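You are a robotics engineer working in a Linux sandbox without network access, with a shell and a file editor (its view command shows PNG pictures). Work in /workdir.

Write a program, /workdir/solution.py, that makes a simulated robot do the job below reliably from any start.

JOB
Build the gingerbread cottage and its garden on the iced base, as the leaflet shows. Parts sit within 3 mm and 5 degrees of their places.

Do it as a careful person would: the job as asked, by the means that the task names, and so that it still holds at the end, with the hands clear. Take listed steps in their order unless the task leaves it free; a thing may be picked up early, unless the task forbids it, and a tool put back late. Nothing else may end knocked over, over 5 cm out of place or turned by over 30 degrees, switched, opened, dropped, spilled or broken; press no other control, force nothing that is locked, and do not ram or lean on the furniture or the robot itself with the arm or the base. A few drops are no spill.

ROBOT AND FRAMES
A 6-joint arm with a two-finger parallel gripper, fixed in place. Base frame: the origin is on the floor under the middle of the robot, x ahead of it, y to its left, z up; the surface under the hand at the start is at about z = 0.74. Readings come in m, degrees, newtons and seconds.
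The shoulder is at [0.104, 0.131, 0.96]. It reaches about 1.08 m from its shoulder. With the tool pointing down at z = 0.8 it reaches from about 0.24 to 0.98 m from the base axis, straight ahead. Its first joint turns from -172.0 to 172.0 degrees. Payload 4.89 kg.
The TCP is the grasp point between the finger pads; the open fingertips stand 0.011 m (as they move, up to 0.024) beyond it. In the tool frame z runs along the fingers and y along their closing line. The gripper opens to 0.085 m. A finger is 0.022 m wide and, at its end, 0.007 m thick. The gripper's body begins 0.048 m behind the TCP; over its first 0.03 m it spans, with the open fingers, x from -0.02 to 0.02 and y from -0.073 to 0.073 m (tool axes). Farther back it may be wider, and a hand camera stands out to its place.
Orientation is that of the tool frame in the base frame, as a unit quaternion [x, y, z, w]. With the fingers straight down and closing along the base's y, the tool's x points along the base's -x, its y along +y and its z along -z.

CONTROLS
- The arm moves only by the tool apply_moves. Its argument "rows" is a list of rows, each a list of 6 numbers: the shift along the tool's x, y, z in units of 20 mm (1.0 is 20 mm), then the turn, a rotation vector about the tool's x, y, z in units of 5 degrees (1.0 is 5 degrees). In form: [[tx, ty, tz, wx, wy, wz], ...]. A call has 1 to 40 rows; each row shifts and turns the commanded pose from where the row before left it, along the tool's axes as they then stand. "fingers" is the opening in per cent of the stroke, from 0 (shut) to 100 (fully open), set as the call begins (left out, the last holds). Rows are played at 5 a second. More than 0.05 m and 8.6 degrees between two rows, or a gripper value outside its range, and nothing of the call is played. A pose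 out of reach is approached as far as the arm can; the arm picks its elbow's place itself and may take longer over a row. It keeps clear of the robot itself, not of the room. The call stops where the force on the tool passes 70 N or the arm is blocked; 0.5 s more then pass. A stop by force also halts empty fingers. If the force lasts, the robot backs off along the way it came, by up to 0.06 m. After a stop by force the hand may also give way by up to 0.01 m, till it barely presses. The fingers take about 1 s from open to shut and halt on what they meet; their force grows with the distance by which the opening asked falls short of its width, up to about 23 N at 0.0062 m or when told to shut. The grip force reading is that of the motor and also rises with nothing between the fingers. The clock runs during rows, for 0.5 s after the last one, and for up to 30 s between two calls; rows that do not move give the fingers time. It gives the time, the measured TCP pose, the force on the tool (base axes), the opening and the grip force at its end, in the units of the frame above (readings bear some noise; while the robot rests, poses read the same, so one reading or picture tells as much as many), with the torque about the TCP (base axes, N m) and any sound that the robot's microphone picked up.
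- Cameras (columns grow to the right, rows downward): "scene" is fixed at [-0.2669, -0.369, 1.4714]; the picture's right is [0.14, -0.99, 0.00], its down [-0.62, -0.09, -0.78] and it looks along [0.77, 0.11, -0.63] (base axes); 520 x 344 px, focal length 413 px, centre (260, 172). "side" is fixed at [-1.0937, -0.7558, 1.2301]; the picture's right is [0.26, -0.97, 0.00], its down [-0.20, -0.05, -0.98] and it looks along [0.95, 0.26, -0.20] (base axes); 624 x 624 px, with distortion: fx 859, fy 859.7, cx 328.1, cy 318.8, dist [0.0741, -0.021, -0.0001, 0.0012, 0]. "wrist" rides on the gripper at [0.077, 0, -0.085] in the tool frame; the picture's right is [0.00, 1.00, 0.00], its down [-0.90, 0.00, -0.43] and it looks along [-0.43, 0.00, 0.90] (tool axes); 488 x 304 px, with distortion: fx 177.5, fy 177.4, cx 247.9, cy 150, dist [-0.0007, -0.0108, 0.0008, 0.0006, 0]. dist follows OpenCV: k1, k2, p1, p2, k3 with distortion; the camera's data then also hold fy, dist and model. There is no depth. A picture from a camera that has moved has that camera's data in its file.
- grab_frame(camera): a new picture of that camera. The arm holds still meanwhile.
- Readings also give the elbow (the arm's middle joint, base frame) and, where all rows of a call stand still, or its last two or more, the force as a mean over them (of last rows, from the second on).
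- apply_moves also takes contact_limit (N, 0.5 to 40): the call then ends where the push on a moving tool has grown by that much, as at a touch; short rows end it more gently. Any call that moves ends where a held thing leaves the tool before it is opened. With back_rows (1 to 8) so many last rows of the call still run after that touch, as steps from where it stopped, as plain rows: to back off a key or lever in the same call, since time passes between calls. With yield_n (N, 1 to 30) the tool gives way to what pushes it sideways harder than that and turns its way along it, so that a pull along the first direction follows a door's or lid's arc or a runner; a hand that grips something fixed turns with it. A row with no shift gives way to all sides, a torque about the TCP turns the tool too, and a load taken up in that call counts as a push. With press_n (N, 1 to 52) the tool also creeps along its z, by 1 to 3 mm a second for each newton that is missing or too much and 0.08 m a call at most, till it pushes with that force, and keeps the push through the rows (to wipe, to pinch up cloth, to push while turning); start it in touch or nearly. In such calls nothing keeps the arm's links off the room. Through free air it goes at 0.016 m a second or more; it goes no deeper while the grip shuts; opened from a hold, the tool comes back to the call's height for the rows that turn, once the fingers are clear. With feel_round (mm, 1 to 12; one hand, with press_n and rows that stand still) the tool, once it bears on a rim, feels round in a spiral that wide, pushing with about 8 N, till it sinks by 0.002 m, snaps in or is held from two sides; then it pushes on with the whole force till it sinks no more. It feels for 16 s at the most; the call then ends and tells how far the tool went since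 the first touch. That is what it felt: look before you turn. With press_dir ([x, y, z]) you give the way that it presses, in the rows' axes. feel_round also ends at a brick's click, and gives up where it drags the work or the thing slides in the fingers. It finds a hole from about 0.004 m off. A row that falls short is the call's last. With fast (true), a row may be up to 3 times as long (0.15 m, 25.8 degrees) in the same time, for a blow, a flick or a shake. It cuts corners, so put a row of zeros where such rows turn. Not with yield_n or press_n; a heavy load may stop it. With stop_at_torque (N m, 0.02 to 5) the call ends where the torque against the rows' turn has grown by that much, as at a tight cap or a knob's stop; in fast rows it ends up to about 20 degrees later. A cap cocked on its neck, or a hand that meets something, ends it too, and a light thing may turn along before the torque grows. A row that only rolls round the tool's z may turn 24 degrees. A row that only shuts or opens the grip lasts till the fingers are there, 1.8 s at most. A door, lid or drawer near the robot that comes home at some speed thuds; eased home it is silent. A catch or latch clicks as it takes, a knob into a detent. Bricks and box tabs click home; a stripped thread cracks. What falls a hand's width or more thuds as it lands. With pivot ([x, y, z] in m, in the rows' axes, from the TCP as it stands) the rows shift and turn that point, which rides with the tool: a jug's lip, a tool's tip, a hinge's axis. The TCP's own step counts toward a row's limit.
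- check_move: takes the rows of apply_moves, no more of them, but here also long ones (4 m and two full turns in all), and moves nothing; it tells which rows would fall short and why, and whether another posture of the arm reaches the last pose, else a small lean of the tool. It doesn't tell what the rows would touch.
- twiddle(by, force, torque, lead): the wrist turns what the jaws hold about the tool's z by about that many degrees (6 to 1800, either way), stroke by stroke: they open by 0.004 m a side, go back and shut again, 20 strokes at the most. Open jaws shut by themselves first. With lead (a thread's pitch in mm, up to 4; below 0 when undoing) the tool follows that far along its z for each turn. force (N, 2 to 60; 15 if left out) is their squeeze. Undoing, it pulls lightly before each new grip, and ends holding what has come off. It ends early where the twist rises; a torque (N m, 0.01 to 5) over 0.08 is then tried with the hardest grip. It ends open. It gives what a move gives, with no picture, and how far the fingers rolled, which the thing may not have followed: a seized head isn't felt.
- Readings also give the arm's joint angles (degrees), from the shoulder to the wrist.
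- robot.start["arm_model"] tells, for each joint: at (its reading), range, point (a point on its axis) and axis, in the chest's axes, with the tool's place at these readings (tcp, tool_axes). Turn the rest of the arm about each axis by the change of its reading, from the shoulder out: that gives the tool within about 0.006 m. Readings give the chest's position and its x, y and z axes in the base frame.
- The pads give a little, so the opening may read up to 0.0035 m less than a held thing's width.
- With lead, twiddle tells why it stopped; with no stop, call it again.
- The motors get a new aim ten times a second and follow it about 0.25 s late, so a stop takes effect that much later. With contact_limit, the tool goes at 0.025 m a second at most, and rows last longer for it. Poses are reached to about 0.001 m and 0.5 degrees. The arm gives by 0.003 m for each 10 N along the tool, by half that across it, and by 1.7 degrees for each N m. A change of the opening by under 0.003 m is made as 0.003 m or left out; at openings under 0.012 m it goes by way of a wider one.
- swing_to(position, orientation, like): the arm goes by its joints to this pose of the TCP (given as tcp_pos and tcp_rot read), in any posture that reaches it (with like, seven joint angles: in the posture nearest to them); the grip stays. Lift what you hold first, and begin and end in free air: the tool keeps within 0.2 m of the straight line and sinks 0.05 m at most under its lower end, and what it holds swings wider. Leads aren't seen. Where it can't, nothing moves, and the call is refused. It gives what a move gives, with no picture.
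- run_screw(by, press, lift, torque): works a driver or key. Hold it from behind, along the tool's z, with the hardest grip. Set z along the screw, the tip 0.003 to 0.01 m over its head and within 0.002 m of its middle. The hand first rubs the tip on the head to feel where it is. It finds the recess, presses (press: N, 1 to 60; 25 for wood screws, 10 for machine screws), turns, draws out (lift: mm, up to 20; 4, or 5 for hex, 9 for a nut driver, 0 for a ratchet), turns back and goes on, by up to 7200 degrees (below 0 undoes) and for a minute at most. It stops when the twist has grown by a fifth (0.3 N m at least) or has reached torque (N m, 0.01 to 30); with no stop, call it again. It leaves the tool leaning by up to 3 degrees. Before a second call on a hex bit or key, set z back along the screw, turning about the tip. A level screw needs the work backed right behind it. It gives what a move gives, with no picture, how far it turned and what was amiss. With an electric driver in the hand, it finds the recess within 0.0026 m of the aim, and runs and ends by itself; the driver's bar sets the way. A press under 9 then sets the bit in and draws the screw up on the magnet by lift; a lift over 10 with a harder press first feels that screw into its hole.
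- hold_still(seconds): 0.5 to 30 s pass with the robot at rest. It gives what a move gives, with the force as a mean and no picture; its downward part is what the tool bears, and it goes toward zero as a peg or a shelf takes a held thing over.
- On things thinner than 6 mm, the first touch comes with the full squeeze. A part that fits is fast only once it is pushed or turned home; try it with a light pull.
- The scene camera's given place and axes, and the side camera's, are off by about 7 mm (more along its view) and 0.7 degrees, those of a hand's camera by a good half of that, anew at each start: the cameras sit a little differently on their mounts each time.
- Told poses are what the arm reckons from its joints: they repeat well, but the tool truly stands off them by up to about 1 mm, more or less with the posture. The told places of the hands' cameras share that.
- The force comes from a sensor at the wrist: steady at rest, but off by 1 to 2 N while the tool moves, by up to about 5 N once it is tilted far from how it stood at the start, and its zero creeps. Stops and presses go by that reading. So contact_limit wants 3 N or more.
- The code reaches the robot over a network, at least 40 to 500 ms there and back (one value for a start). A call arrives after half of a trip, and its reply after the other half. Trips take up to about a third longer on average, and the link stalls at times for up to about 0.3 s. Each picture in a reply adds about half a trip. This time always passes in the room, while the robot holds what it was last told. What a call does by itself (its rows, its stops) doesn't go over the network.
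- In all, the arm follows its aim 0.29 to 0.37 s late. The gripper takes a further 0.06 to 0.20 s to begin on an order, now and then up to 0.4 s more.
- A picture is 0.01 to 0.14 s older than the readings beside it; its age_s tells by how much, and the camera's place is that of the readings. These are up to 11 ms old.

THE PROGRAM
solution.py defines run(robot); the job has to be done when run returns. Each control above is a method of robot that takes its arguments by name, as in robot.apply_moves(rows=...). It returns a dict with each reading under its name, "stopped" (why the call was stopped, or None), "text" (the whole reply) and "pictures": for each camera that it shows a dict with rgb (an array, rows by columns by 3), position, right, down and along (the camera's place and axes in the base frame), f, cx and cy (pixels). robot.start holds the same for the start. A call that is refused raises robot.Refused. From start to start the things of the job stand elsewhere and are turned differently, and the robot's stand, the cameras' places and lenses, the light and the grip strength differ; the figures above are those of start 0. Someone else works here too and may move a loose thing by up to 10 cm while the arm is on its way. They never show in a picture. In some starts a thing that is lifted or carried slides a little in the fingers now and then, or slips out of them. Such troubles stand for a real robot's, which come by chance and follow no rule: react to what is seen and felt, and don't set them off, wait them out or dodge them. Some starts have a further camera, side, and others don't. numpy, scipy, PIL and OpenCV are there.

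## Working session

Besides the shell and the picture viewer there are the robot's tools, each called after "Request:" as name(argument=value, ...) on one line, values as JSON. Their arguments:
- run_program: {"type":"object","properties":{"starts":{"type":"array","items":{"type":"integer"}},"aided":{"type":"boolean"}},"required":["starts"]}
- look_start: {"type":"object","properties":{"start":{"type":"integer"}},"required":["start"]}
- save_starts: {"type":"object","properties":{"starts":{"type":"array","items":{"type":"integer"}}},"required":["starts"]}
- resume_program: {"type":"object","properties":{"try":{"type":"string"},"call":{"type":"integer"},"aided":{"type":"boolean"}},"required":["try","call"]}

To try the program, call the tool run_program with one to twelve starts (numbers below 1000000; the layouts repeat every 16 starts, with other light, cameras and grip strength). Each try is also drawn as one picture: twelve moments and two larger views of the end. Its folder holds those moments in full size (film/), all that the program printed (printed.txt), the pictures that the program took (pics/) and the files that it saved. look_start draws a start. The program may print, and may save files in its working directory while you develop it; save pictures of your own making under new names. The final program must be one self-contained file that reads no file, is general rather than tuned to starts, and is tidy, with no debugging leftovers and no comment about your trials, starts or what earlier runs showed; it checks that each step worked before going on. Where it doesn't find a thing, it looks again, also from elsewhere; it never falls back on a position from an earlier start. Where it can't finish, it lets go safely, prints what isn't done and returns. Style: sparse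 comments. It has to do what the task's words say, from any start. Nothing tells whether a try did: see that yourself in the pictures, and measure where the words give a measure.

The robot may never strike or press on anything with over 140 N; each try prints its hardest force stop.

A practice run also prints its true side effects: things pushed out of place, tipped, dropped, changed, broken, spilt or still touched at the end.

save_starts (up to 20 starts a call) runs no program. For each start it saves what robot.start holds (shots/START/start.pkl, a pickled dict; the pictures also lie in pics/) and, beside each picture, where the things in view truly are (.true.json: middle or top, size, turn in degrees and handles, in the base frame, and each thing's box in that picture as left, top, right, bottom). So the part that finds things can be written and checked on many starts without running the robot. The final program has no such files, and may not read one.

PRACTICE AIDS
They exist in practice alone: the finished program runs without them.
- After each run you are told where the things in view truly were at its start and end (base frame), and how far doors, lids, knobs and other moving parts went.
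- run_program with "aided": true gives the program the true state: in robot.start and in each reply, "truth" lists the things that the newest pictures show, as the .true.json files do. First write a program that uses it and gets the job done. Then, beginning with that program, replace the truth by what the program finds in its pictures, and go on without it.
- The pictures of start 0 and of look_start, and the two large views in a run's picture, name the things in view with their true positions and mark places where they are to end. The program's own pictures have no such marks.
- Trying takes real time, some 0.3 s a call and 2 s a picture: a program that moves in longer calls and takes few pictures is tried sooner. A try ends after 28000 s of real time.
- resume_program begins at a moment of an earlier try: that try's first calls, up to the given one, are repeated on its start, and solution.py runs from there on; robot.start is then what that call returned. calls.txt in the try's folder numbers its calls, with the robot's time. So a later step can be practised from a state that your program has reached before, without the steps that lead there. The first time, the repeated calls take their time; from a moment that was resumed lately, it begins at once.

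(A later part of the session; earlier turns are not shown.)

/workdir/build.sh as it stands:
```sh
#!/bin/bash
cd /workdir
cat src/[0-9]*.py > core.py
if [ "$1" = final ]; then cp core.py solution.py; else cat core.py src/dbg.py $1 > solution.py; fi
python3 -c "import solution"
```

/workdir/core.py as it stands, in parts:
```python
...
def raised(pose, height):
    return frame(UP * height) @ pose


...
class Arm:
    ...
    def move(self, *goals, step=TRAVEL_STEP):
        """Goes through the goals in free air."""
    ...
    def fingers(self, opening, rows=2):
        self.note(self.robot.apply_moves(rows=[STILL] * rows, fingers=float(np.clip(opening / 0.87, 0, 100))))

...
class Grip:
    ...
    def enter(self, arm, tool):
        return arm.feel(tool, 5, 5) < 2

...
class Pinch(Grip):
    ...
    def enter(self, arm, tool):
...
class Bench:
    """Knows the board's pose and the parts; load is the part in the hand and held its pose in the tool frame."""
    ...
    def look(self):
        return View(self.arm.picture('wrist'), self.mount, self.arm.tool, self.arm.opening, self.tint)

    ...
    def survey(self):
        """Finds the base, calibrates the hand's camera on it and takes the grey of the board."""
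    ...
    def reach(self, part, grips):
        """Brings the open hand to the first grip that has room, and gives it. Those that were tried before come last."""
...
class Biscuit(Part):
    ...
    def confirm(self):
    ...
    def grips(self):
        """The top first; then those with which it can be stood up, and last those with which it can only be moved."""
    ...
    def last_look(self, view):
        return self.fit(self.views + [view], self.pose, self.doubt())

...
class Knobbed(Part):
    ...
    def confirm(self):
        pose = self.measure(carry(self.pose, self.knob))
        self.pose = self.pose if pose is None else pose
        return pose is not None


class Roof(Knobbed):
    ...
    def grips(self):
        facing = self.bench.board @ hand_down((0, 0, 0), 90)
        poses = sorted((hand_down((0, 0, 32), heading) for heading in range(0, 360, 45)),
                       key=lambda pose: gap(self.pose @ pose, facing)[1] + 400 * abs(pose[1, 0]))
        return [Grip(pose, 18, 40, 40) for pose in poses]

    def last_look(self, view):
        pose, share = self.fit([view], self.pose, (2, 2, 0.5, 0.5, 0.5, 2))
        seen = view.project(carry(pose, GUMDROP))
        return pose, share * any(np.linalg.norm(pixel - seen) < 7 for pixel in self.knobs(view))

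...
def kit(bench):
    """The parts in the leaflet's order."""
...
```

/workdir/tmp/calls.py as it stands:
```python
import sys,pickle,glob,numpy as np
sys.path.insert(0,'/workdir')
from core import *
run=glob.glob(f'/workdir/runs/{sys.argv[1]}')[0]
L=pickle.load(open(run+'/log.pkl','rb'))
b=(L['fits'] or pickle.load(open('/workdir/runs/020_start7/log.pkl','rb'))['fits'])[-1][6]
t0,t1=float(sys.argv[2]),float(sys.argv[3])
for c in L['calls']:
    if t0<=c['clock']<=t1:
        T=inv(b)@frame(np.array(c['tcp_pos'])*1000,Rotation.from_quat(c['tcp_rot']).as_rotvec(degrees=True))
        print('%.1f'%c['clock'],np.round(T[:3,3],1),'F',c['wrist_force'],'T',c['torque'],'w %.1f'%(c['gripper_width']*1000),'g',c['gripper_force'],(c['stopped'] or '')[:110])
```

```bash
cd /workdir && cat tmp/jaw.py; for s in 12 3 6; do grep -v "fit#" runs/039_start$s/printed.txt | cut -c1-220 | tail -n 32; done
```

```text
def _run(robot):
    b = Bench(robot); arm = b.arm
    b.survey(); b.parts = kit(b)
    def series(tag, pres, asks, n):
        for pre in pres:
            for ask in asks:
                out = []
                for k in range(n):
                    arm.fingers(pre); w0 = arm.opening
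                    arm.fingers(ask, rows=5)
                    out.append('%.1f>%.1f/%.1f' % (w0, arm.opening, arm.squeeze))
                print(tag, pre, ask, ' '.join(out))
    series('EMPTY', (10.5, 12, 14, 20), (7.0, 6.7), 6)
    part = b.parts[2]
    part.confirm()
    grip = b.reach(part, part.grips())
    part.pose = part.last_look(b.look())[0]
    grip.enter(arm, part.pose @ grip.pose)
    series('GABLE', (10.5, 14), (7.6, 7.3, 7.0, 6.7, 6.4, 6.1, 5.8, 5.4), 8)
  mount [-0.4, -0.3, 4.5] [-0.1, 0.4, -0.4] board [455.3, -384.7, 749.1] [-0.0, -0.0, -135.0] tint [1.07 1.   0.96]
EMPTY 10.5 7.0 10.1>6.5/0.0 10.4>6.1/0.0 10.1>6.1/0.1 10.1>6.5/0.0 10.4>7.2/0.0 10.1>6.5/0.1
EMPTY 10.5 6.7 10.4>7.2/0.1 10.1>6.1/0.1 10.1>6.5/0.1 10.4>6.8/0.1 10.1>6.5/0.1 10.4>6.1/0.0
EMPTY 12 7.0 12.0>6.1/0.1 12.0>6.1/0.1 12.0>6.5/0.1 11.6>6.8/0.2 12.0>6.1/0.1 12.0>6.5/0.1
EMPTY 12 6.7 11.2>6.5/0.1 11.6>7.2/0.1 12.0>6.5/0.0 11.6>6.8/0.0 12.0>6.1/0.0 12.0>6.1/0.1
EMPTY 14 7.0 14.1>6.5/0.1 13.1>6.8/0.0 13.7>7.6/0.1 13.7>7.2/0.1 13.1>6.5/0.1 13.7>7.2/0.0
EMPTY 14 6.7 14.1>6.5/0.1 13.7>6.8/0.1 14.1>6.1/0.0 14.1>6.1/0.0 14.1>6.1/0.0 14.1>6.5/0.1
EMPTY 20 7.0 19.2>6.8/0.1 19.6>7.6/0.1 19.6>7.2/0.0 19.2>6.8/0.0 19.9>7.6/0.1 19.6>7.6/0.0
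EMPTY 20 6.7 19.6>7.2/0.1 19.9>6.1/0.0 19.2>6.5/0.0 19.2>6.8/0.1 19.6>5.5/0.1 19.6>7.6/0.1
== confirm window gable t=205 cpu 5 call 110
  grip Clasp w 7 [0.0, 0.0, 102.0] [-180.0, 0.0, 0.0] tilt 0
  feel left 0.00 [ 0.2 -0.4 -0.5]  [ 0.2  0.2 -0.9] w 23.6 g 0.1
GABLE 10.5 7.6 10.4>7.2/0.3 10.1>8.4/0.0 10.4>6.8/1.4 9.7>7.6/0.1 10.8>7.6/0.1 10.8>7.6/0.1 10.8>6.8/1.3 9.7>8.0/0.1
GABLE 10.5 7.3 10.1>6.8/2.6 10.8>6.8/1.6 9.7>8.0/0.1 10.4>7.6/0.1 10.4>7.2/0.0 10.4>6.8/1.0 10.1>8.0/0.0 10.1>7.6/0.0
GABLE 10.5 7.0 10.4>7.6/0.1 10.4>7.2/0.1 10.1>6.8/1.4 9.7>7.6/0.1 10.8>6.8/1.1 9.7>6.8/2.5 10.8>6.8/1.7 9.7>7.6/0.2
GABLE 10.5 6.7 10.4>6.8/0.0 10.1>6.8/2.1 10.8>6.8/3.2 10.8>7.2/0.0 10.4>7.2/0.1 10.4>6.8/1.4 9.7>6.8/1.9 9.7>7.2/0.0
GABLE 10.5 6.4 10.4>7.2/0.1 10.1>6.8/2.0 9.7>6.8/3.6 10.8>6.8/3.8 10.4>6.8/1.8 9.7>6.8/3.5 10.8>6.8/3.7 10.4>6.8/4.4
GABLE 10.5 6.1 10.4>6.8/5.0 10.4>6.8/5.5 10.4>6.8/2.9 10.8>6.8/3.4 10.4>6.8/5.6 10.4>6.8/4.0 10.4>6.8/5.9 10.4>6.8/5.2
GABLE 10.5 5.8 10.4>6.8/6.0 10.4>6.8/5.8 10.4>6.8/5.6 10.4>6.8/5.4 10.4>6.8/6.0 10.4>6.8/5.9 10.4>6.8/6.2 10.4>6.8/6.0
GABLE 10.5 5.4 10.4>6.8/6.3 10.4>6.8/5.6 10.4>6.8/6.0 10.4>6.8/6.0 10.4>6.8/6.2 10.4>6.8/6.1 10.4>6.8/6.3 10.4>6.8/5.6
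GABLE 14 7.6 13.1>6.8/0.4 14.1>8.0/0.1 14.1>8.0/0.0 14.1>8.4/0.1 13.1>6.8/0.7 14.1>8.0/0.1 14.1>8.0/0.1 14.1>8.4/0.0
GABLE 14 7.3 13.1>6.8/0.5 14.1>8.0/0.0 14.1>7.6/0.0 13.7>7.6/0.1 13.7>7.2/0.0 13.1>6.8/1.0 14.1>7.6/0.0 13.7>7.6/0.0
GABLE 14 7.0 13.7>7.2/0.2 13.1>6.8/0.2 14.1>6.8/2.6 13.7>7.6/0.0 13.7>6.8/0.0 14.1>6.8/2.7 13.7>7.6/0.0 13.7>7.2/0.1
GABLE 14 6.7 14.1>6.8/1.9 13.7>6.8/3.6 13.7>7.2/0.1 13.1>6.8/1.2 14.1>6.8/3.0 13.7>7.2/0.1 13.1>6.8/0.3 14.1>6.8/2.5
GABLE 14 6.4 13.7>6.8/4.3 13.7>7.2/0.1 14.1>6.8/1.1 14.1>6.8/3.3 13.7>6.8/4.7 13.7>7.2/0.0 14.1>6.8/1.9 13.7>6.8/3.7
GABLE 14 6.1 13.7>6.8/5.1 13.7>6.8/5.3 13.7>6.8/6.1 13.7>6.8/5.9 13.7>6.8/6.1 13.7>6.1/32.3 14.1>6.5/1.2 13.1>6.8/0.1
GABLE 14 5.8 14.1>6.5/2.3 13.1>6.5/5.5 14.1>6.5/0.9 13.7>6.5/4.3 14.1>6.5/0.7 13.7>6.5/4.4 14.1>6.5/0.3 13.7>6.5/3.7
GABLE 14 5.4 14.1>6.5/6.5 14.1>5.5/36.6 14.1>6.5/1.1 13.1>6.1/5.2 14.1>6.5/0.5 13.1>6.1/5.7 14.1>6.5/1.2 13.1>6.1/5.7
                                                                                                                                                                                                                            
END t=677 cpu 6 views 12 not done: ['right wall', 'left wall', 'window gable', 'door gable', 'left roof', 'right roof', 'candy stick', 'notched tree', 'pointed tree', 'lollipop']
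  mount [2.7, -0.6, 1.1] [-0.3, 0.3, 0.2] board [563.4, -279.1, 749.3] [-0.0, -0.0, -134.9] tint [1.01 1.   0.96]
EMPTY 10.5 7.0 10.8>6.0/0.0 10.0>6.4/0.2 10.4>7.6/0.0 10.8>7.2/0.0 10.4>6.8/0.0 10.8>7.2/0.0
EMPTY 10.5 6.7 10.4>7.2/0.1 10.0>6.4/0.2 10.4>6.0/0.0 10.0>6.0/0.0 10.0>6.8/0.1 10.8>7.2/0.0
EMPTY 12 7.0 11.6>6.8/0.1 12.0>6.0/0.1 12.0>5.6/0.1 12.0>7.6/0.1 11.6>7.6/0.1 11.6>6.8/0.0
EMPTY 12 6.7 12.0>6.0/0.0 12.0>6.0/0.1 12.0>6.4/0.2 11.2>6.8/0.1 11.6>7.6/0.0 11.6>6.8/0.1
EMPTY 14 7.0 14.0>6.0/0.0 14.0>6.0/0.0 14.0>6.0/0.0 14.0>6.0/0.1 14.0>6.0/0.0 14.0>6.0/0.1
EMPTY 14 6.7 14.0>6.4/0.0 13.2>6.8/0.0 14.0>5.6/0.1 14.0>5.6/0.0 13.6>7.6/0.0 13.6>6.8/0.1
EMPTY 20 7.0 20.0>6.0/0.0 20.0>6.0/0.1 19.2>6.4/0.0 19.2>6.8/0.0 19.6>7.6/0.0 19.6>7.2/0.0
EMPTY 20 6.7 19.2>6.4/0.1 19.6>7.2/0.2 19.2>6.4/0.0 19.2>6.4/0.1 19.6>7.2/0.0 19.2>6.4/0.2
== confirm window gable t=208 cpu 5 call 110
  grip Clasp w 7 [0.0, 0.0, 102.0] [-180.0, 0.0, 0.0] tilt 0
  feel left 0.00 [-0.1 -0.5 -0.4]  [ 0.3 -0.4  0.2] w 23.6 g 0.0
GABLE 10.5 7.6 10.4>6.8/0.5 10.0>8.0/0.1 10.0>8.0/0.1 10.0>8.4/0.0 10.4>7.6/0.1 10.8>7.2/0.0 10.4>8.0/0.1 10.0>6.8/1.9
GABLE 10.5 7.3 9.6>8.0/0.0 10.0>8.0/0.2 10.0>6.8/1.6 9.6>7.2/0.0 10.4>7.2/0.0 10.4>6.8/1.7 9.6>8.0/0.1 10.0>6.8/1.9
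GABLE 10.5 7.0 9.6>7.6/0.1 10.4>6.8/1.8 10.8>6.8/1.3 10.0>6.8/0.6 10.0>6.8/2.5 9.6>6.8/1.8 9.6>6.8/3.3 10.8>6.8/1.4
GABLE 10.5 6.7 9.6>6.8/2.2 10.8>6.8/1.2 10.0>6.8/3.7 10.8>6.8/1.6 9.6>6.8/4.6 10.4>7.2/0.1 10.4>6.8/0.6 10.0>6.8/0.1
GABLE 10.5 6.4 10.0>6.8/2.3 10.8>6.8/3.7 10.4>6.8/4.4 10.8>6.8/5.0 10.4>6.8/4.8 10.4>6.8/3.9 10.4>7.2/0.2 10.0>6.8/4.6
GABLE 10.5 6.1 10.4>6.8/5.5 10.4>6.8/5.8 10.4>6.8/5.7 10.4>6.8/2.7 10.8>6.8/3.8 10.4>6.8/5.6 10.4>6.8/5.2 10.4>6.8/4.6
GABLE 10.5 5.8 10.4>6.8/5.0 10.4>6.8/5.8 10.4>6.8/5.5 10.4>6.8/5.9 10.4>6.8/5.8 10.4>6.8/5.2 10.4>6.8/6.5 10.4>6.8/5.9
GABLE 10.5 5.4 10.4>6.8/5.3 10.4>6.8/5.5 10.4>6.8/6.3 10.4>6.8/6.4 10.4>6.8/5.6 10.4>6.8/5.8 10.4>6.8/5.4 10.4>6.8/5.7
GABLE 14 7.6 13.6>7.2/0.0 14.0>8.0/0.0 14.0>6.8/2.2 14.0>7.6/0.0 13.6>7.6/0.0 13.6>7.2/0.0 13.2>6.8/1.1 14.0>7.6/0.1
GABLE 14 7.3 13.6>7.6/0.0 13.6>7.6/0.0 13.6>7.2/0.1 14.0>6.8/2.2 13.6>7.6/0.1 13.6>7.2/0.1 13.2>6.8/1.4 14.0>8.0/0.1
GABLE 14 7.0 14.0>6.8/2.6 13.6>7.6/0.1 13.6>7.2/0.3 14.0>6.8/2.3 13.6>7.6/0.0 13.6>7.2/0.0 13.2>6.8/1.2 14.0>6.8/3.8
GABLE 14 6.7 13.6>7.6/0.1 13.6>6.8/0.0 14.0>6.8/2.3 13.6>6.8/4.3 13.6>7.2/0.1 13.2>6.8/0.6 14.0>6.8/3.2 13.6>7.6/0.1
GABLE 14 6.4 13.6>6.8/0.0 14.0>6.8/2.3 13.6>6.8/3.7 13.6>6.8/5.0 13.6>7.2/0.2 14.0>6.8/1.0 14.0>6.8/4.0 13.6>6.8/4.9
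GABLE 14 6.1 13.6>6.8/5.5 13.6>6.8/4.8 13.6>6.8/5.4 13.6>6.8/6.0 13.6>6.8/5.4 13.6>6.8/5.1 13.6>6.8/5.8 13.6>6.8/6.0
GABLE 14 5.8 13.6>6.8/5.6 13.6>6.8/5.7 13.6>6.8/5.7 13.6>6.8/5.7 13.6>6.8/5.4 13.6>6.8/6.0 13.6>6.8/5.9 13.6>6.8/5.8
GABLE 14 5.4 13.6>6.8/6.0 13.6>6.8/5.2 13.6>6.8/5.5 13.6>6.8/5.5 13.6>6.8/6.0 13.6>6.8/5.5 13.6>6.8/5.8 13.6>6.8/5.4
                                                                                                                                                                                                                            
END t=683 cpu 6 views 12 not done: ['right wall', 'left wall', 'window gable', 'door gable', 'left roof', 'right roof', 'candy stick', 'notched tree', 'pointed tree', 'lollipop']
  mount [1.6, -2.4, -6.8] [0.4, 0.2, -0.4] board [528.2, -385.7, 749.2] [-0.0, -0.0, -134.9] tint [1. 1. 1.]
EMPTY 10.5 7.0 10.5>6.6/0.0 10.9>6.2/0.0 10.5>7.0/0.0 10.1>7.0/0.1 10.1>6.6/0.1 10.9>6.6/0.2
EMPTY 10.5 6.7 10.1>5.9/0.1 10.1>7.4/0.0 10.5>5.9/0.1 10.1>6.6/0.0 10.9>5.9/0.3 9.7>7.4/0.1
EMPTY 12 7.0 11.7>6.6/0.1 12.1>5.9/0.2 12.1>5.5/0.0 11.7>7.4/0.1 11.7>7.0/0.1 11.3>6.6/0.0
EMPTY 12 6.7 11.7>5.5/0.1 11.7>7.0/0.1 11.3>6.6/0.2 11.7>5.5/0.0 11.7>7.4/0.0 11.7>6.6/0.0
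EMPTY 14 7.0 14.0>5.9/0.1 14.0>5.9/0.0 14.0>5.9/0.1 14.0>5.9/0.0 14.0>5.9/0.0 14.0>6.2/0.1
EMPTY 14 6.7 13.3>6.6/0.0 13.7>7.4/0.1 13.7>6.6/0.0 14.0>5.9/0.0 14.0>5.9/0.1 14.0>5.9/0.1
EMPTY 20 7.0 19.9>5.9/0.1 19.1>6.2/0.0 19.1>6.2/0.0 19.5>7.0/0.0 19.1>6.6/0.0 19.5>7.0/0.1
EMPTY 20 6.7 19.1>6.6/0.0 19.5>5.5/0.0 19.5>7.0/0.1 19.1>6.2/0.1 19.5>6.6/0.1 19.9>5.9/0.0
== confirm window gable t=213 cpu 5 call 110
  grip Clasp w 7 [0.0, 0.0, 102.0] [-180.0, 0.0, 0.0] tilt 0
  feel left 0.00 [ 0.6 -0.4  0.6]  [ 1.1 -0.6  0.5] w 23.0 g 0.0
GABLE 10.5 7.6 10.1>7.0/0.1 10.5>7.4/0.1 10.9>7.4/0.1 10.5>8.2/0.1 10.1>8.2/0.1 10.1>7.4/0.1 10.5>7.4/0.1 9.7>7.0/0.1
GABLE 10.5 7.3 10.5>7.4/0.2 10.5>7.0/0.0 10.1>6.6/1.7 9.7>7.0/0.0 10.5>6.6/1.0 10.1>7.4/0.0 10.9>6.6/1.1 10.1>7.4/0.1
GABLE 10.5 7.0 10.9>6.6/1.4 9.7>7.4/0.1 10.5>7.0/0.1 10.1>6.6/1.1 9.7>7.4/0.0 10.5>6.6/1.3 10.1>6.6/0.8 10.1>6.6/1.8
GABLE 10.5 6.7 9.7>7.0/0.1 10.5>6.6/2.5 10.9>6.6/0.5 10.1>6.6/2.4 9.7>7.0/0.2 10.5>7.0/1.4 10.1>6.6/1.2 9.7>7.0/0.9
GABLE 10.5 6.4 10.1>6.6/1.6 9.7>7.0/0.6 10.1>6.6/1.4 9.7>7.0/0.1 10.5>7.0/0.0 10.1>6.6/1.2 9.7>6.6/2.7 10.9>6.6/2.0
GABLE 10.5 6.1 9.7>6.6/2.6 9.7>6.6/1.9 9.7>6.6/2.8 10.9>6.6/3.2 10.9>6.6/2.4 9.7>6.6/3.1 10.9>6.6/2.6 10.9>6.6/3.0
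GABLE 10.5 5.8 10.9>6.6/2.5 10.9>6.6/2.4 10.9>6.6/2.0 9.7>6.6/2.6 10.9>6.6/2.6 10.9>6.6/2.1 9.7>6.6/3.3 10.9>6.6/2.3
GABLE 10.5 5.4 10.9>6.6/2.2 10.9>6.6/2.6 9.7>6.6/16.9 10.1>6.6/17.5 10.9>6.6/16.6 10.1>6.6/16.8 10.1>6.6/1.9 9.7>6.6/2.9
GABLE 14 7.6 13.7>7.4/0.1 13.7>7.0/0.1 14.0>8.2/0.1 14.0>6.6/1.3 14.0>8.2/0.0 14.0>8.2/0.0 14.0>8.2/0.0 14.0>8.2/0.1
GABLE 14 7.3 14.0>8.2/0.1 14.0>8.2/0.0 14.0>8.2/0.0 14.0>8.2/0.0 14.0>6.6/1.0 14.0>8.2/0.1 14.0>7.4/0.1 13.7>7.4/0.1
GABLE 14 7.0 13.7>7.4/0.1 13.7>7.0/0.1 14.0>6.6/1.8 14.0>6.6/2.4 13.7>7.4/0.0 13.7>7.4/0.1 13.7>7.0/0.0 14.0>6.6/1.2
GABLE 14 6.7 14.0>6.6/1.7 14.0>6.6/1.9 13.7>6.6/2.2 13.7>6.6/1.4 13.7>6.6/2.2 13.7>6.6/1.8 13.7>6.6/2.4 13.7>6.6/2.6
GABLE 14 6.4 13.7>6.6/2.3 13.7>6.6/2.6 13.7>6.6/2.0 13.7>6.6/2.5 13.7>6.6/1.9 13.7>6.6/2.8 13.7>6.6/2.3 13.7>6.6/3.0
GABLE 14 6.1 13.7>6.6/1.8 13.7>6.6/1.9 13.7>6.6/2.2 13.7>6.6/2.4 13.7>6.6/2.3 13.7>6.6/1.6 13.7>6.6/2.6 13.7>6.6/2.3
GABLE 14 5.8 13.7>6.6/2.7 13.7>6.6/2.3 13.7>6.6/2.0 13.7>6.6/2.1 13.7>6.6/2.4 13.7>6.6/2.3 13.7>6.6/2.0 13.7>6.6/1.9
GABLE 14 5.4 13.7>6.6/2.4 13.7>6.6/2.1 13.7>6.6/2.3 13.7>6.6/2.3 13.7>6.6/2.2 13.7>6.6/2.2 13.7>6.6/2.5 13.7>6.6/2.3
                                                                                                                                                                                                                            
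END t=686 cpu 7 views 12 not done: ['right wall', 'left wall', 'window gable', 'door gable', 'left roof', 'right roof', 'candy stick', 'notched tree', 'pointed tree', 'lollipop']
```

```bash
cd /workdir && for d in runs/03[5678]_start*; do echo -n "$(basename $d): "; grep -E "^== fetch|grasped" $d/printed.txt | awk '/== fetch/{n=substr($3,1,2) substr($4,1,1)} /grasped/{printf "%s:%s/%s ", n,$3,$5}'; echo; done
```

```text
035_start4: dog:6.8/12.6 dog:10.1/19.1 dog:9.5/20.8 dog:10.1/20.9 dog:9.5/21.7 dog:9.5/21.0 dog:10.1/20.5 dog:10.1/20.7 dog:10.1/19.7 dog:10.1/20.5 dog:10.1/20.1 dog:10.1/19.7 dog:9.5/20.2 dog:10.1/11.0 dog:10.1/11.0 
035_start7: dog:6.3/20.2 dog:9.9/11.3 dog:9.9/11.3 dog:9.9/12.1 dog:9.6/11.1 dog:9.9/11.6 dog:9.9/11.4 dog:9.6/12.1 dog:9.9/12.0 dog:9.9/12.0 dog:9.6/12.0 dog:9.9/12.4 dog:9.6/12.3 
036_start0: dog:6.5/20.6 riw:6.8/20.0 not:7.2/2.9 wig:6.5/19.6 pot:7.2/2.2 
036_start4: dog:6.8/12.4 riw:6.8/37.6 not:6.8/3.8 wig:5.6/36.2 pot:7.2/4.1 dog:9.5/19.9 dog:9.5/18.4 
036_start7: dog:6.3/20.7 riw:6.9/19.6 not:7.2/2.5 wig:6.3/20.2 pot:6.9/1.9 
037_start10: riw:6.8/27.7 lew:6.8/25.5 wig:6.5/25.4 dog:6.5/25.6 ler:18.0/14.5 rir:18.0/14.2 cas:11.5/13.1 not:6.8/3.1 pot:7.2/3.6 lot:27.7/10.9 
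037_start11: riw:6.8/10.9 lew:6.8/36.3 lew:13.7/11.0 lew:13.7/11.4 lew:13.7/11.6 
037_start2: riw:6.7/25.6 lew:6.7/26.7 wig:6.4/26.1 dog:6.4/26.7 ler:18.2/10.6 rir:18.2/11.1 rir:17.9/10.9 cas:11.5/13.2 not:7.0/3.6 pot:6.7/3.6 lot:28.5/8.3 
037_start3: riw:6.8/10.2 lew:6.8/35.4 wig:6.0/37.3 dog:6.0/36.5 ler:18.4/14.2 rir:18.4/14.7 cas:11.6/18.8 not:6.8/3.0 pot:6.8/4.7 lot:28.0/8.5 
037_start5: riw:6.8/35.0 lew:6.8/38.2 wig:5.4/36.3 dog:6.1/37.3 ler:18.0/15.2 rir:18.4/12.7 cas:11.6/19.3 not:6.8/3.4 pot:6.8/4.3 lot:28.6/12.3 
037_start6: riw:6.6/6.3 lew:6.6/7.6 wig:6.6/17.6 dog:6.6/5.6 dog:6.6/6.4 ler:18.3/6.7 rir:18.3/7.4 cas:12.1/7.7 not:6.6/2.5 pot:7.0/2.9 lot:28.9/5.5 lot:28.1/5.6 
037_start8: riw:6.8/33.6 lew:6.8/32.8 wig:5.9/33.2 dog:6.4/33.5 ler:18.5/15.3 rir:18.5/14.5 cas:11.7/17.6 not:6.8/3.2 pot:6.8/4.3 lot:27.9/13.4 
037_start9: riw:6.8/24.1 lew:6.8/6.8 wig:6.5/24.8 dog:6.8/7.0 ler:18.4/9.5 rir:18.4/8.7 cas:11.6/5.3 not:6.8/3.2 pot:7.1/3.2 lot:28.6/6.8 lot:27.9/5.4 
038_start11: riw:6.8/10.9 lew:6.5/35.7 wig:6.5/36.2 dog:6.5/35.8 ler:17.9/14.5 rir:17.9/11.9 cas:11.8/10.1 not:6.8/3.5 pot:7.2/3.9 lot:28.1/8.7 
038_start12: riw:6.8/37.3 lew:6.8/37.4 wig:5.5/36.8 dog:6.1/37.9 ler:18.1/19.4 rir:18.1/16.1 cas:11.6/19.2 not:8.0/32.5 
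038_start13: riw:6.8/22.2 lew:6.8/9.1 wig:6.5/23.3 dog:6.8/9.7 ler:18.4/8.9 rir:18.4/7.8 cas:11.6/5.0 not:6.8/2.8 not:6.8/2.8 pot:7.1/2.9 lot:27.9/6.2 
038_start14: riw:6.8/20.7 lew:6.8/19.5 wig:6.5/20.7 dog:6.5/21.5 ler:18.4/12.0 rir:18.4/12.2 cas:11.5/10.9 not:6.8/2.5 pot:7.2/2.7 lot:28.8/10.3 lot:27.7/9.0 
038_start15: riw:7.2/11.8 lew:6.8/37.8 wig:6.4/37.5 wig:6.4/9.1 dog:6.0/38.6 ler:18.5/11.6 rir:18.5/12.9 cas:12.0/9.4 not:6.8/3.6 pot:6.8/4.7 lot:27.6/8.0 lot:28.3/9.0 
038_start16: riw:6.8/37.2 lew:6.8/37.1 wig:6.0/36.3 dog:6.4/35.9 ler:18.4/16.0 rir:18.4/15.2 cas:11.6/18.3 not:6.8/3.4 pot:7.2/4.7 lot:28.4/11.2 lot:27.6/10.4 lot:27.6/10.4 
038_start17: riw:6.9/31.8 lew:6.9/32.5 wig:6.4/32.9 dog:6.4/32.3 ler:18.1/17.7 rir:18.1/15.3 cas:11.6/16.3 not:7.1/3.2 pot:6.9/4.0 lot:27.6/11.0 
038_start20: riw:13.6/12.1 riw:6.9/38.0 riw:6.9/38.7 lew:6.9/37.9 wig:6.4/37.3 dog:6.4/37.1 ler:18.3/15.2 rir:18.3/15.6 rir:18.3/13.2 cas:12.0/9.9 not:7.1/4.0 pot:7.1/4.8 lot:28.4/10.0 lot:28.4/8.3 
```

```bash
cd /workdir && cat > tmp/jaw.py <<'E'
def _run(robot):
    b = Bench(robot); arm = b.arm
    b.survey(); b.parts = kit(b)
    def series(tag, seqs, n):
        for seq in seqs:
            out = []
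            for k in range(n):
                arm.fingers(seq[0]); o = '%.1f' % arm.opening
                for ask in seq[1:]:
                    arm.fingers(ask, rows=4); o += '>%.1f/%.1f' % (arm.opening, arm.squeeze)
                out.append(o)
            print(tag, seq, ' '.join(out))
    def at(part):
        part.confirm()
        grip = b.reach(part, part.grips())
        part.pose = part.last_look(b.look())[0]
        grip.enter(arm, part.pose @ grip.pose)
    def off():
        arm.fingers(24); arm.move(raised(arm.aim, 60))
    at(b.parts[0])
    series('WALL', [(10.5, 6.2, 3.1), (10.5, 6.2, 2.0), (10.5, 6.2, 0.5), (10.5, 4.5), (10.5, 3.5)], 6)
    off(); at(b.parts[2])
    series('GABLE', [(10.5, 6.2, 3.1), (10.5, 6.2)], 4)
    off(); at(b.parts[7])
    series('TREE', [(10.5, 7.0), (10.5, 7.0), (10.5, 6.7)], 10)
    off()
E
./build.sh tmp/jaw.py
```

```text
(no output)
```

Request:
run_program(starts=[12,5,6], aided=true)

```text
start 12: the program ran to its end; ended at 341 s after 194 calls; force stops 0; side effects: none; picture: runs/040_start12/film.png
truly, at the start (base frame, m): gingerbread wall middle [0.597, -0.103, 0.783], turned -135.0 degrees; gingerbread wall middle [0.647, -0.152, 0.783], turned -135.0 degrees; door gable middle [0.696, -0.202, 0.809], turned -135.0 degrees; window gable middle [0.746, -0.251, 0.809], turned -135.0 degrees; gingerbread roof middle [0.223, -0.491, 0.763], turned -45.0 degrees; gingerbread roof middle [0.293, -0.562, 0.763], turned -45.0 degrees; striped candy stick middle [0.177, -0.608, 0.77], turned -135.0 degrees; notched tree biscuit middle [0.371, -0.619, 0.791], turned -135.0 degrees; pointed tree biscuit middle [0.3, -0.689, 0.802], turned -135.0 degrees; orange lollipop middle [0.826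, -0.231, 0.756], turned 159.0 degrees; iced cottage base middle [0.456, -0.385, 0.759], turned -135.0 degrees; grey biscuit board middle [0.456, -0.385, 0.755], turned -135.0 degrees
truly, at the end (base frame, m): gingerbread wall middle [0.597, -0.103, 0.783], turned -135.0 degrees; gingerbread wall middle [0.647, -0.152, 0.783], turned -135.0 degrees; door gable middle [0.696, -0.202, 0.809], turned -135.0 degrees; window gable middle [0.745, -0.251, 0.809], turned -135.0 degrees; gingerbread roof middle [0.223, -0.491, 0.763], turned -45.0 degrees; gingerbread roof middle [0.293, -0.562, 0.763], turned -45.0 degrees; striped candy stick middle [0.177, -0.608, 0.77], turned -135.0 degrees; notched tree biscuit middle [0.371, -0.618, 0.791], turned -135.0 degrees; pointed tree biscuit middle [0.3, -0.689, 0.802], turned -135.0 degrees; orange lollipop middle [0.823, -0.23, 0.756], turned 157.0 degrees; iced cottage base middle [0.456, -0.385, 0.759], turned -135.0 degrees; grey biscuit board middle [0.456, -0.385, 0.755], turned -135.0 degrees
                                                                                                                                                                                                                                                                                                                                                                                                                                                                                                                                                                                                                                                                                                                                                                                                                                                                                                                                                                                                                                                                                                                                                                                                                                                                                                                                                                                      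                                                                                                                                                                                                                                                                                                                                                                                                                                                                                                                                                                                                                                                                                                                                                                                                                                                                                                                                                                                                                          
END t=341 cpu 6 views 16 not done: ['right wall', 'left wall', 'window gable', 'door gable', 'left roof', 'right roof', 'candy stick', 'notched tree', 'pointed tree', 'lollipop']

start 5: the program ran to its end; ended at 319 s after 194 calls; force stops 0; side effects: none; picture: runs/040_start5/film.png
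truly, at the start (base frame, m): gingerbread wall middle [0.704, -0.138, 0.783], turned -135.0 degrees; gingerbread wall middle [0.753, -0.187, 0.783], turned -135.0 degrees; door gable middle [0.803, -0.237, 0.809], turned -135.0 degrees; window gable middle [0.852, -0.286, 0.809], turned -135.0 degrees; gingerbread roof middle [0.329, -0.527, 0.763], turned -45.0 degrees; gingerbread roof middle [0.4, -0.598, 0.763], turned -45.0 degrees; striped candy stick middle [0.283, -0.643, 0.77], turned -135.0 degrees; notched tree biscuit middle [0.477, -0.654, 0.791], turned -135.0 degrees; pointed tree biscuit middle [0.407, -0.725, 0.802], turned -135.0 degrees; orange lollipop middle [0.546, -0.215, 0.756], turned 75.0 degrees; iced cottage base middle [0.562, -0.421, 0.759], turned -135.0 degrees; grey biscuit board middle [0.562, -0.421, 0.755], turned -135.0 degrees
truly, at the end (base frame, m): gingerbread wall middle [0.704, -0.138, 0.783], turned -135.0 degrees; gingerbread wall middle [0.753, -0.188, 0.783], turned -135.0 degrees; door gable middle [0.803, -0.237, 0.809], turned -135.0 degrees; window gable middle [0.853, -0.287, 0.809], turned -135.0 degrees; gingerbread roof middle [0.329, -0.527, 0.763], turned -45.0 degrees; gingerbread roof middle [0.4, -0.598, 0.763], turned -45.0 degrees; striped candy stick middle [0.283, -0.643, 0.77], turned -135.0 degrees; notched tree biscuit middle [0.477, -0.654, 0.791], turned -135.0 degrees; pointed tree biscuit middle [0.407, -0.725, 0.802], turned -135.0 degrees; orange lollipop middle [0.546, -0.211, 0.756], turned 73.0 degrees; iced cottage base middle [0.562, -0.421, 0.759], turned -135.0 degrees; grey biscuit board middle [0.562, -0.421, 0.755], turned -135.0 degrees
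                                                                                                                                                                                                                                                                                                                                                                                                                                                                                                                                                                                                                                                                                                                                                                                                                                                                                                                                                                                                                                                                                                                                                                                                                                                                                                                                                                                                                                                                                                                                                                                                                                                                                                                                                                                                                                                                                                                                                                                                                                                                                                                                                                                                                                                                                                                                                                                                                
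END t=319 cpu 6 views 16 not done: ['right wall', 'left wall', 'window gable', 'door gable', 'left roof', 'right roof', 'candy stick', 'notched tree', 'pointed tree', 'lollipop']

start 6: the program ran to its end; ended at 367 s after 194 calls; force stops 0; side effects: none; picture: runs/040_start6/film.png
truly, at the start (base frame, m): gingerbread wall middle [0.668, -0.103, 0.783], turned -135.0 degrees; gingerbread wall middle [0.718, -0.152, 0.783], turned -135.0 degrees; door gable middle [0.767, -0.202, 0.809], turned -135.0 degrees; window gable middle [0.817, -0.251, 0.809], turned -135.0 degrees; gingerbread roof middle [0.279, -0.473, 0.763], turned 107.0 degrees; gingerbread roof middle [0.188, -0.631, 0.763], turned -134.0 degrees; striped candy stick middle [0.247, -0.608, 0.77], turned -135.0 degrees; notched tree biscuit middle [0.442, -0.619, 0.791], turned -135.0 degrees; pointed tree biscuit middle [0.371, -0.689, 0.802], turned -135.0 degrees; orange lollipop middle [0.687, -0.418, 0.758], turned -102.0 degrees; iced cottage base middle [0.527, -0.385, 0.759], turned -135.0 degrees
truly, at the end (base frame, m): gingerbread wall middle [0.668, -0.103, 0.783], turned -135.0 degrees; gingerbread wall middle [0.718, -0.152, 0.783], turned -135.0 degrees; door gable middle [0.767, -0.202, 0.809], turned -135.0 degrees; window gable middle [0.817, -0.251, 0.809], turned -135.0 degrees; gingerbread roof middle [0.279, -0.473, 0.763], turned 106.0 degrees; gingerbread roof middle [0.188, -0.631, 0.763], turned -134.0 degrees; striped candy stick middle [0.247, -0.608, 0.77], turned -135.0 degrees; notched tree biscuit middle [0.442, -0.619, 0.791], turned -135.0 degrees; pointed tree biscuit middle [0.371, -0.689, 0.802], turned -135.0 degrees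; orange lollipop middle [0.687, -0.42, 0.757], turned -103.0 degrees; iced cottage base middle [0.527, -0.385, 0.759], turned -135.0 degrees; grey biscuit board middle [0.527, -0.385, 0.755], turned -135.0 degrees
                                                                                                                                                                                                                                                                                                                                                                                                                                                                                                                                                                                                                                                                                                                                                                                                                                                                                                                                                                                                                                                                                                                                                                                                                                                                                                                                                                                                                                                                                                                                                                                                                                                                                                                                                                                                                                                                                                                                                                                                                                                                                                                                                                                                                                                                         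                                                                                                                                       
END t=366 cpu 6 views 16 not done: ['right wall', 'left wall', 'window gable', 'door gable', 'left roof', 'right roof', 'candy stick', 'notched tree', 'pointed tree', 'lollipop']
```

```bash
cd /workdir && for s in 12 5 6; do grep -E "^(WALL|GABLE|TREE)" runs/040_start$s/printed.txt | cut -c1-220; echo; done
```

```text
WALL (10.5, 6.2, 3.1) 10.4>6.8/5.5>6.8/36.6 10.1>6.8/5.4>6.8/36.9 10.8>6.8/3.0>6.8/34.9 10.1>6.8/2.0>6.8/34.5 10.1>6.8/2.5>6.8/34.4 10.1>6.8/3.1>6.8/35.1
WALL (10.5, 6.2, 2.0) 10.1>6.8/2.9>6.8/34.4 10.1>6.8/2.4>6.8/34.1 10.1>6.8/2.3>6.8/33.0 10.1>6.8/0.4>6.8/32.8 10.1>6.8/3.6>6.8/35.2 10.1>6.8/3.2>6.8/34.9
WALL (10.5, 6.2, 0.5) 10.1>6.8/3.5>6.8/41.2 10.1>6.8/3.3>6.8/41.0 10.1>6.8/3.6>6.8/41.5 10.1>6.8/2.8>6.8/41.4 10.1>6.8/2.4>6.8/41.2 10.1>6.8/1.5>6.8/41.2
WALL (10.5, 4.5) 10.1>6.8/37.9 10.1>6.8/38.5 10.1>6.8/38.3 10.1>6.8/37.9 10.1>6.8/38.3 10.1>6.8/38.0
WALL (10.5, 3.5) 10.1>6.8/36.5 10.1>6.8/36.2 10.1>6.8/36.7 10.1>6.8/36.4 10.1>6.8/35.9 10.1>6.8/35.4
GABLE (10.5, 6.2, 3.1) 10.1>6.8/3.7>6.1/34.2 10.1>6.5/0.4>5.5/36.4 10.1>6.5/1.4>5.5/38.7 10.1>6.1/0.8>5.5/38.2
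GABLE (10.5, 6.2) 10.1>6.1/0.7 10.1>6.1/2.7 10.1>6.5/0.1 10.4>6.1/3.7
TREE (10.5, 7.0) 10.1>7.2/2.8 10.1>7.2/3.3 10.1>6.8/4.1 9.7>7.2/4.2 9.7>6.8/3.8 9.7>6.8/4.5 9.7>6.8/3.7 9.7>6.8/3.8 9.7>7.2/3.5 9.7>7.6/0.0
TREE (10.5, 7.0) 10.8>7.6/0.0 10.4>7.2/0.1 10.4>7.2/0.1 10.1>6.8/2.4 10.1>7.6/0.1 10.8>7.6/0.0 10.8>7.2/0.0 10.1>7.2/0.6 10.1>6.8/2.5 10.1>6.8/4.6
TREE (10.5, 6.7) 9.7>6.8/4.6 9.7>6.8/4.4 9.7>6.8/5.3 9.7>6.8/0.7 10.1>6.8/3.8 10.1>6.8/3.3 9.7>6.8/4.3 9.7>7.2/4.7 9.7>6.8/4.7 9.7>6.8/3.7

WALL (10.5, 6.2, 3.1) 9.5>6.8/4.1>6.8/35.6 9.9>6.8/1.9>6.8/34.1 9.9>6.8/2.7>6.8/34.6 9.9>6.8/2.3>6.8/35.4 9.9>6.8/3.3>6.8/34.0 9.9>6.8/1.8>6.8/33.8
WALL (10.5, 6.2, 2.0) 9.9>6.8/2.1>6.8/33.9 9.9>6.8/3.2>6.8/34.7 9.9>6.8/2.5>6.8/34.3 9.9>6.8/5.4>6.8/36.0 9.9>6.8/2.9>6.8/34.7 9.9>6.8/2.9>6.8/34.5
WALL (10.5, 6.2, 0.5) 10.9>6.8/3.6>6.5/41.5 9.9>6.8/2.7>6.5/41.2 9.9>6.8/3.0>6.5/41.0 9.9>6.8/2.3>6.5/40.9 9.9>6.8/1.9>6.5/40.6 9.9>6.8/2.9>6.5/41.4
WALL (10.5, 4.5) 9.9>6.8/9.3 10.5>6.8/7.6 10.5>6.8/36.4 9.9>6.8/9.1 10.5>6.8/7.5 10.5>6.5/36.1
WALL (10.5, 3.5) 9.9>6.8/36.4 9.9>6.8/36.5 9.9>6.8/35.3 9.9>6.8/36.0 10.9>6.8/35.5 9.9>6.8/35.2
GABLE (10.5, 6.2, 3.1) 9.9>6.8/3.1>5.4/33.6 9.9>6.5/0.7>5.4/38.2 9.9>6.1/0.0>5.1/40.1 10.9>6.1/0.0>5.1/39.1
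GABLE (10.5, 6.2) 9.9>6.1/0.0 9.9>6.1/0.1 9.9>6.5/0.1 10.5>5.4/1.7
TREE (10.5, 7.0) 9.9>7.1/3.7 9.5>7.5/0.0 10.5>7.5/0.1 10.5>7.5/0.0 10.5>7.1/0.0 10.5>6.8/0.9 9.9>6.8/2.1 9.9>6.8/3.2 9.9>6.8/2.8 9.9>6.8/4.1
TREE (10.5, 7.0) 9.5>6.8/3.7 9.5>6.8/3.6 9.9>6.8/3.7 9.5>7.5/0.1 10.9>6.8/1.2 9.9>6.8/4.3 9.5>6.8/1.0 9.9>6.8/3.6 9.5>6.8/4.2 9.5>7.5/0.1
TREE (10.5, 6.7) 10.9>6.8/1.7 9.9>6.8/5.3 9.5>6.8/4.1 9.5>6.8/5.1 9.5>6.8/1.3 9.9>6.8/3.3 9.9>6.8/3.9 9.5>6.8/3.7 9.5>6.8/0.4 9.9>6.8/4.3

WALL (10.5, 6.2, 3.1) 10.5>6.6/1.0>6.6/17.1 10.1>6.6/2.2>6.6/16.8 10.1>6.6/1.7>6.6/17.5 10.1>6.6/2.3>6.6/17.4 10.1>6.6/0.9>6.6/17.4 10.1>6.6/1.2>6.6/16.8
WALL (10.5, 6.2, 2.0) 10.1>6.6/2.5>6.6/17.5 10.1>6.6/2.8>6.6/17.1 10.1>6.6/16.6>6.6/15.6 10.1>6.6/2.4>6.6/17.5 10.1>6.6/2.1>6.6/17.2 10.1>6.6/16.0>6.6/16.2
WALL (10.5, 6.2, 0.5) 10.1>6.6/16.1>6.6/15.9 10.1>6.6/1.9>6.6/2.0 9.7>6.6/2.6>6.6/2.9 10.9>6.6/2.7>6.6/2.7 10.9>6.6/2.4>6.6/2.7 10.9>6.6/2.6>6.6/1.5
WALL (10.5, 4.5) 10.9>6.6/5.7 10.5>6.6/3.8 10.9>6.6/6.5 10.5>6.6/3.0 10.9>6.6/6.5 10.5>6.6/3.6
WALL (10.5, 3.5) 10.9>6.6/6.4 10.5>6.6/7.2 10.5>6.6/7.2 10.5>6.6/7.6 10.5>6.6/6.9 10.5>6.6/6.8
GABLE (10.5, 6.2, 3.1) 10.5>6.6/2.8>6.6/17.6 10.1>6.6/2.3>6.6/17.0 10.1>6.6/2.1>6.6/16.9 10.1>6.6/2.5>6.6/17.1
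GABLE (10.5, 6.2) 10.1>6.6/2.0 9.7>6.6/1.0 10.1>6.6/2.2 10.9>6.6/2.6
TREE (10.5, 7.0) 10.9>6.6/1.9 10.1>7.0/0.1 10.5>7.4/0.1 10.9>7.0/0.0 10.5>7.0/0.1 10.5>6.6/0.4 10.1>6.6/2.2 10.1>6.6/0.8 10.1>6.6/2.5 10.1>6.6/1.3
TREE (10.5, 7.0) 10.1>6.6/0.2 10.1>6.6/2.3 10.1>7.4/0.1 10.9>7.0/0.2 10.5>6.6/1.3 10.1>7.4/0.1 10.9>7.0/0.1 10.1>7.4/0.0 10.5>6.6/2.2 10.1>6.6/0.3
TREE (10.5, 6.7) 10.1>6.6/2.4 10.1>6.6/2.3 10.1>6.6/2.4 10.1>6.6/0.6 10.1>7.0/0.0 10.5>6.6/2.2 10.1>6.6/2.2 10.1>6.6/0.4 10.1>7.0/0.0 10.1>6.6/2.1
```

```bash
cd /workdir && sed -n 64,76p runs/037_start6/printed.txt | cut -c1-170; python3 tmp/calls.py 037_start6 268 297 | cut -c1-150; ls runs/037_start6/film; grep -n "" runs/037_start6/calls.txt | sed -n 132,139p | cut -c1-2500
```

```text
== confirm window gable t=262 cpu 19 call 124
  fit#25 GABLE v[43] 0.74 by [0.2, 0.8, -0.6] [0.7, -0.3, -0.1] at [-29.4, 46.6, 17.4] [0.6, -0.0, -0.3]
== confirm door gable t=264 cpu 19 call 126
  fit#26 GABLE v[44] 0.70 by [-0.0, 0.1, -0.1] [-0.0, -0.0, 0.3] at [-300.0, 40.1, -0.1] [-0.0, -0.0, 0.3]
== fetch door gable t=268 cpu 19 call 128
  grip Grip w 7 [0.0, 0.0, 102.0] [-180.0, 0.0, 0.0] tilt 0
  fit#27 GABLE v[44, 45] 0.78 by [-0.0, 0.1, -0.1] [-0.0, -0.0, -0.1] at [-300.1, 40.2, -0.2] [-0.1, -0.0, 0.2]
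  feel left 0.00 [-0.1  0.2 -0.4]  [ 0.3 -0.6  0.1] w 21.8 g 0.1
  grasped w 6.6 g 5.6 held [-0.1, -0.4, 102.6] [-179.9, 0.1, -0.2]
== put door gable t=282 cpu 20 call 135
  feel left 0.00 [ 0.5 -0.3  0.6]  [0.6 0.  0.7] w 6.6 g 5.6
  touch-down: held [-0.1, -0.0, 100.5] [180.0, -0.0, -0.0]
  T v46 true-est [-54.2   0.   12. ] tilt 77
268.4 [-288.2   33.6  148.8] F [0.7, -0.6, 0.9] T [0.08, 0.1, 0.02] w 21.8 g 0.0 
270.6 [-288.1   33.6  148.8] F [0.8, -0.8, 0.8] T [0.1, 0.12, 0.02] w 21.8 g 0.0 
273.0 [-300.1   40.2  153.8] F [-0.1, -0.2, 0.2] T [0.02, -0.01, 0.02] w 21.8 g 0.1 
275.0 [-300.1   40.4  147. ] F [0.2, -0.8, 0.4] T [0.11, 0.05, 0.02] w 21.8 g 0.1 
277.8 [-300.2   40.1  102.2] F [0.3, -0.6, 0.1] T [0.07, 0.04, 0.02] w 21.8 g 0.1 
280.1 [-300.2   40.1  102.4] F [0.3, -0.3, 0.0] T [0.05, 0.0, 0.01] w 6.6 g 5.6 
282.1 [-300.1   40.   119.9] F [0.6, 0.0, -1.1] T [0.01, 0.09, -0.01] w 6.6 g 5.6 
288.3 [-29.4 -73.5 143.1] F [1.0, -0.1, 0.3] T [0.01, 0.16, -0.02] w 6.6 g 5.4 
290.9 [-29.4 -73.7 118.5] F [0.6, 0.0, 0.7] T [0.03, 0.09, 0.02] w 6.6 g 5.6 
294.0 [-29.3 -34.6 188.3] F [0.7, -0.3, -0.7] T [0.01, 0.14, 0.0] w 6.6 g 5.3 
296.6 [-29.2 -34.6 184.2] F [0.6, 0.1, 0.4] T [-0.04, 0.12, 0.02] w 6.6 g 5.4 
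00_0s.png
01_43s.png
02_97s.png
03_143s.png
04_206s.png
05_288s.png
06_402s.png
07_564s.png
08_781s.png
09_916s.png
10_1073s.png
11_1233s.png
132:132 275.0 s apply_moves
133:133 277.8 s apply_moves
134:134 280.1 s apply_moves
135:135 282.1 s apply_moves
136:136 288.3 s apply_moves
137:137 290.9 s apply_moves
138:138 294.0 s apply_moves
139:139 294.4 s grab_frame
```

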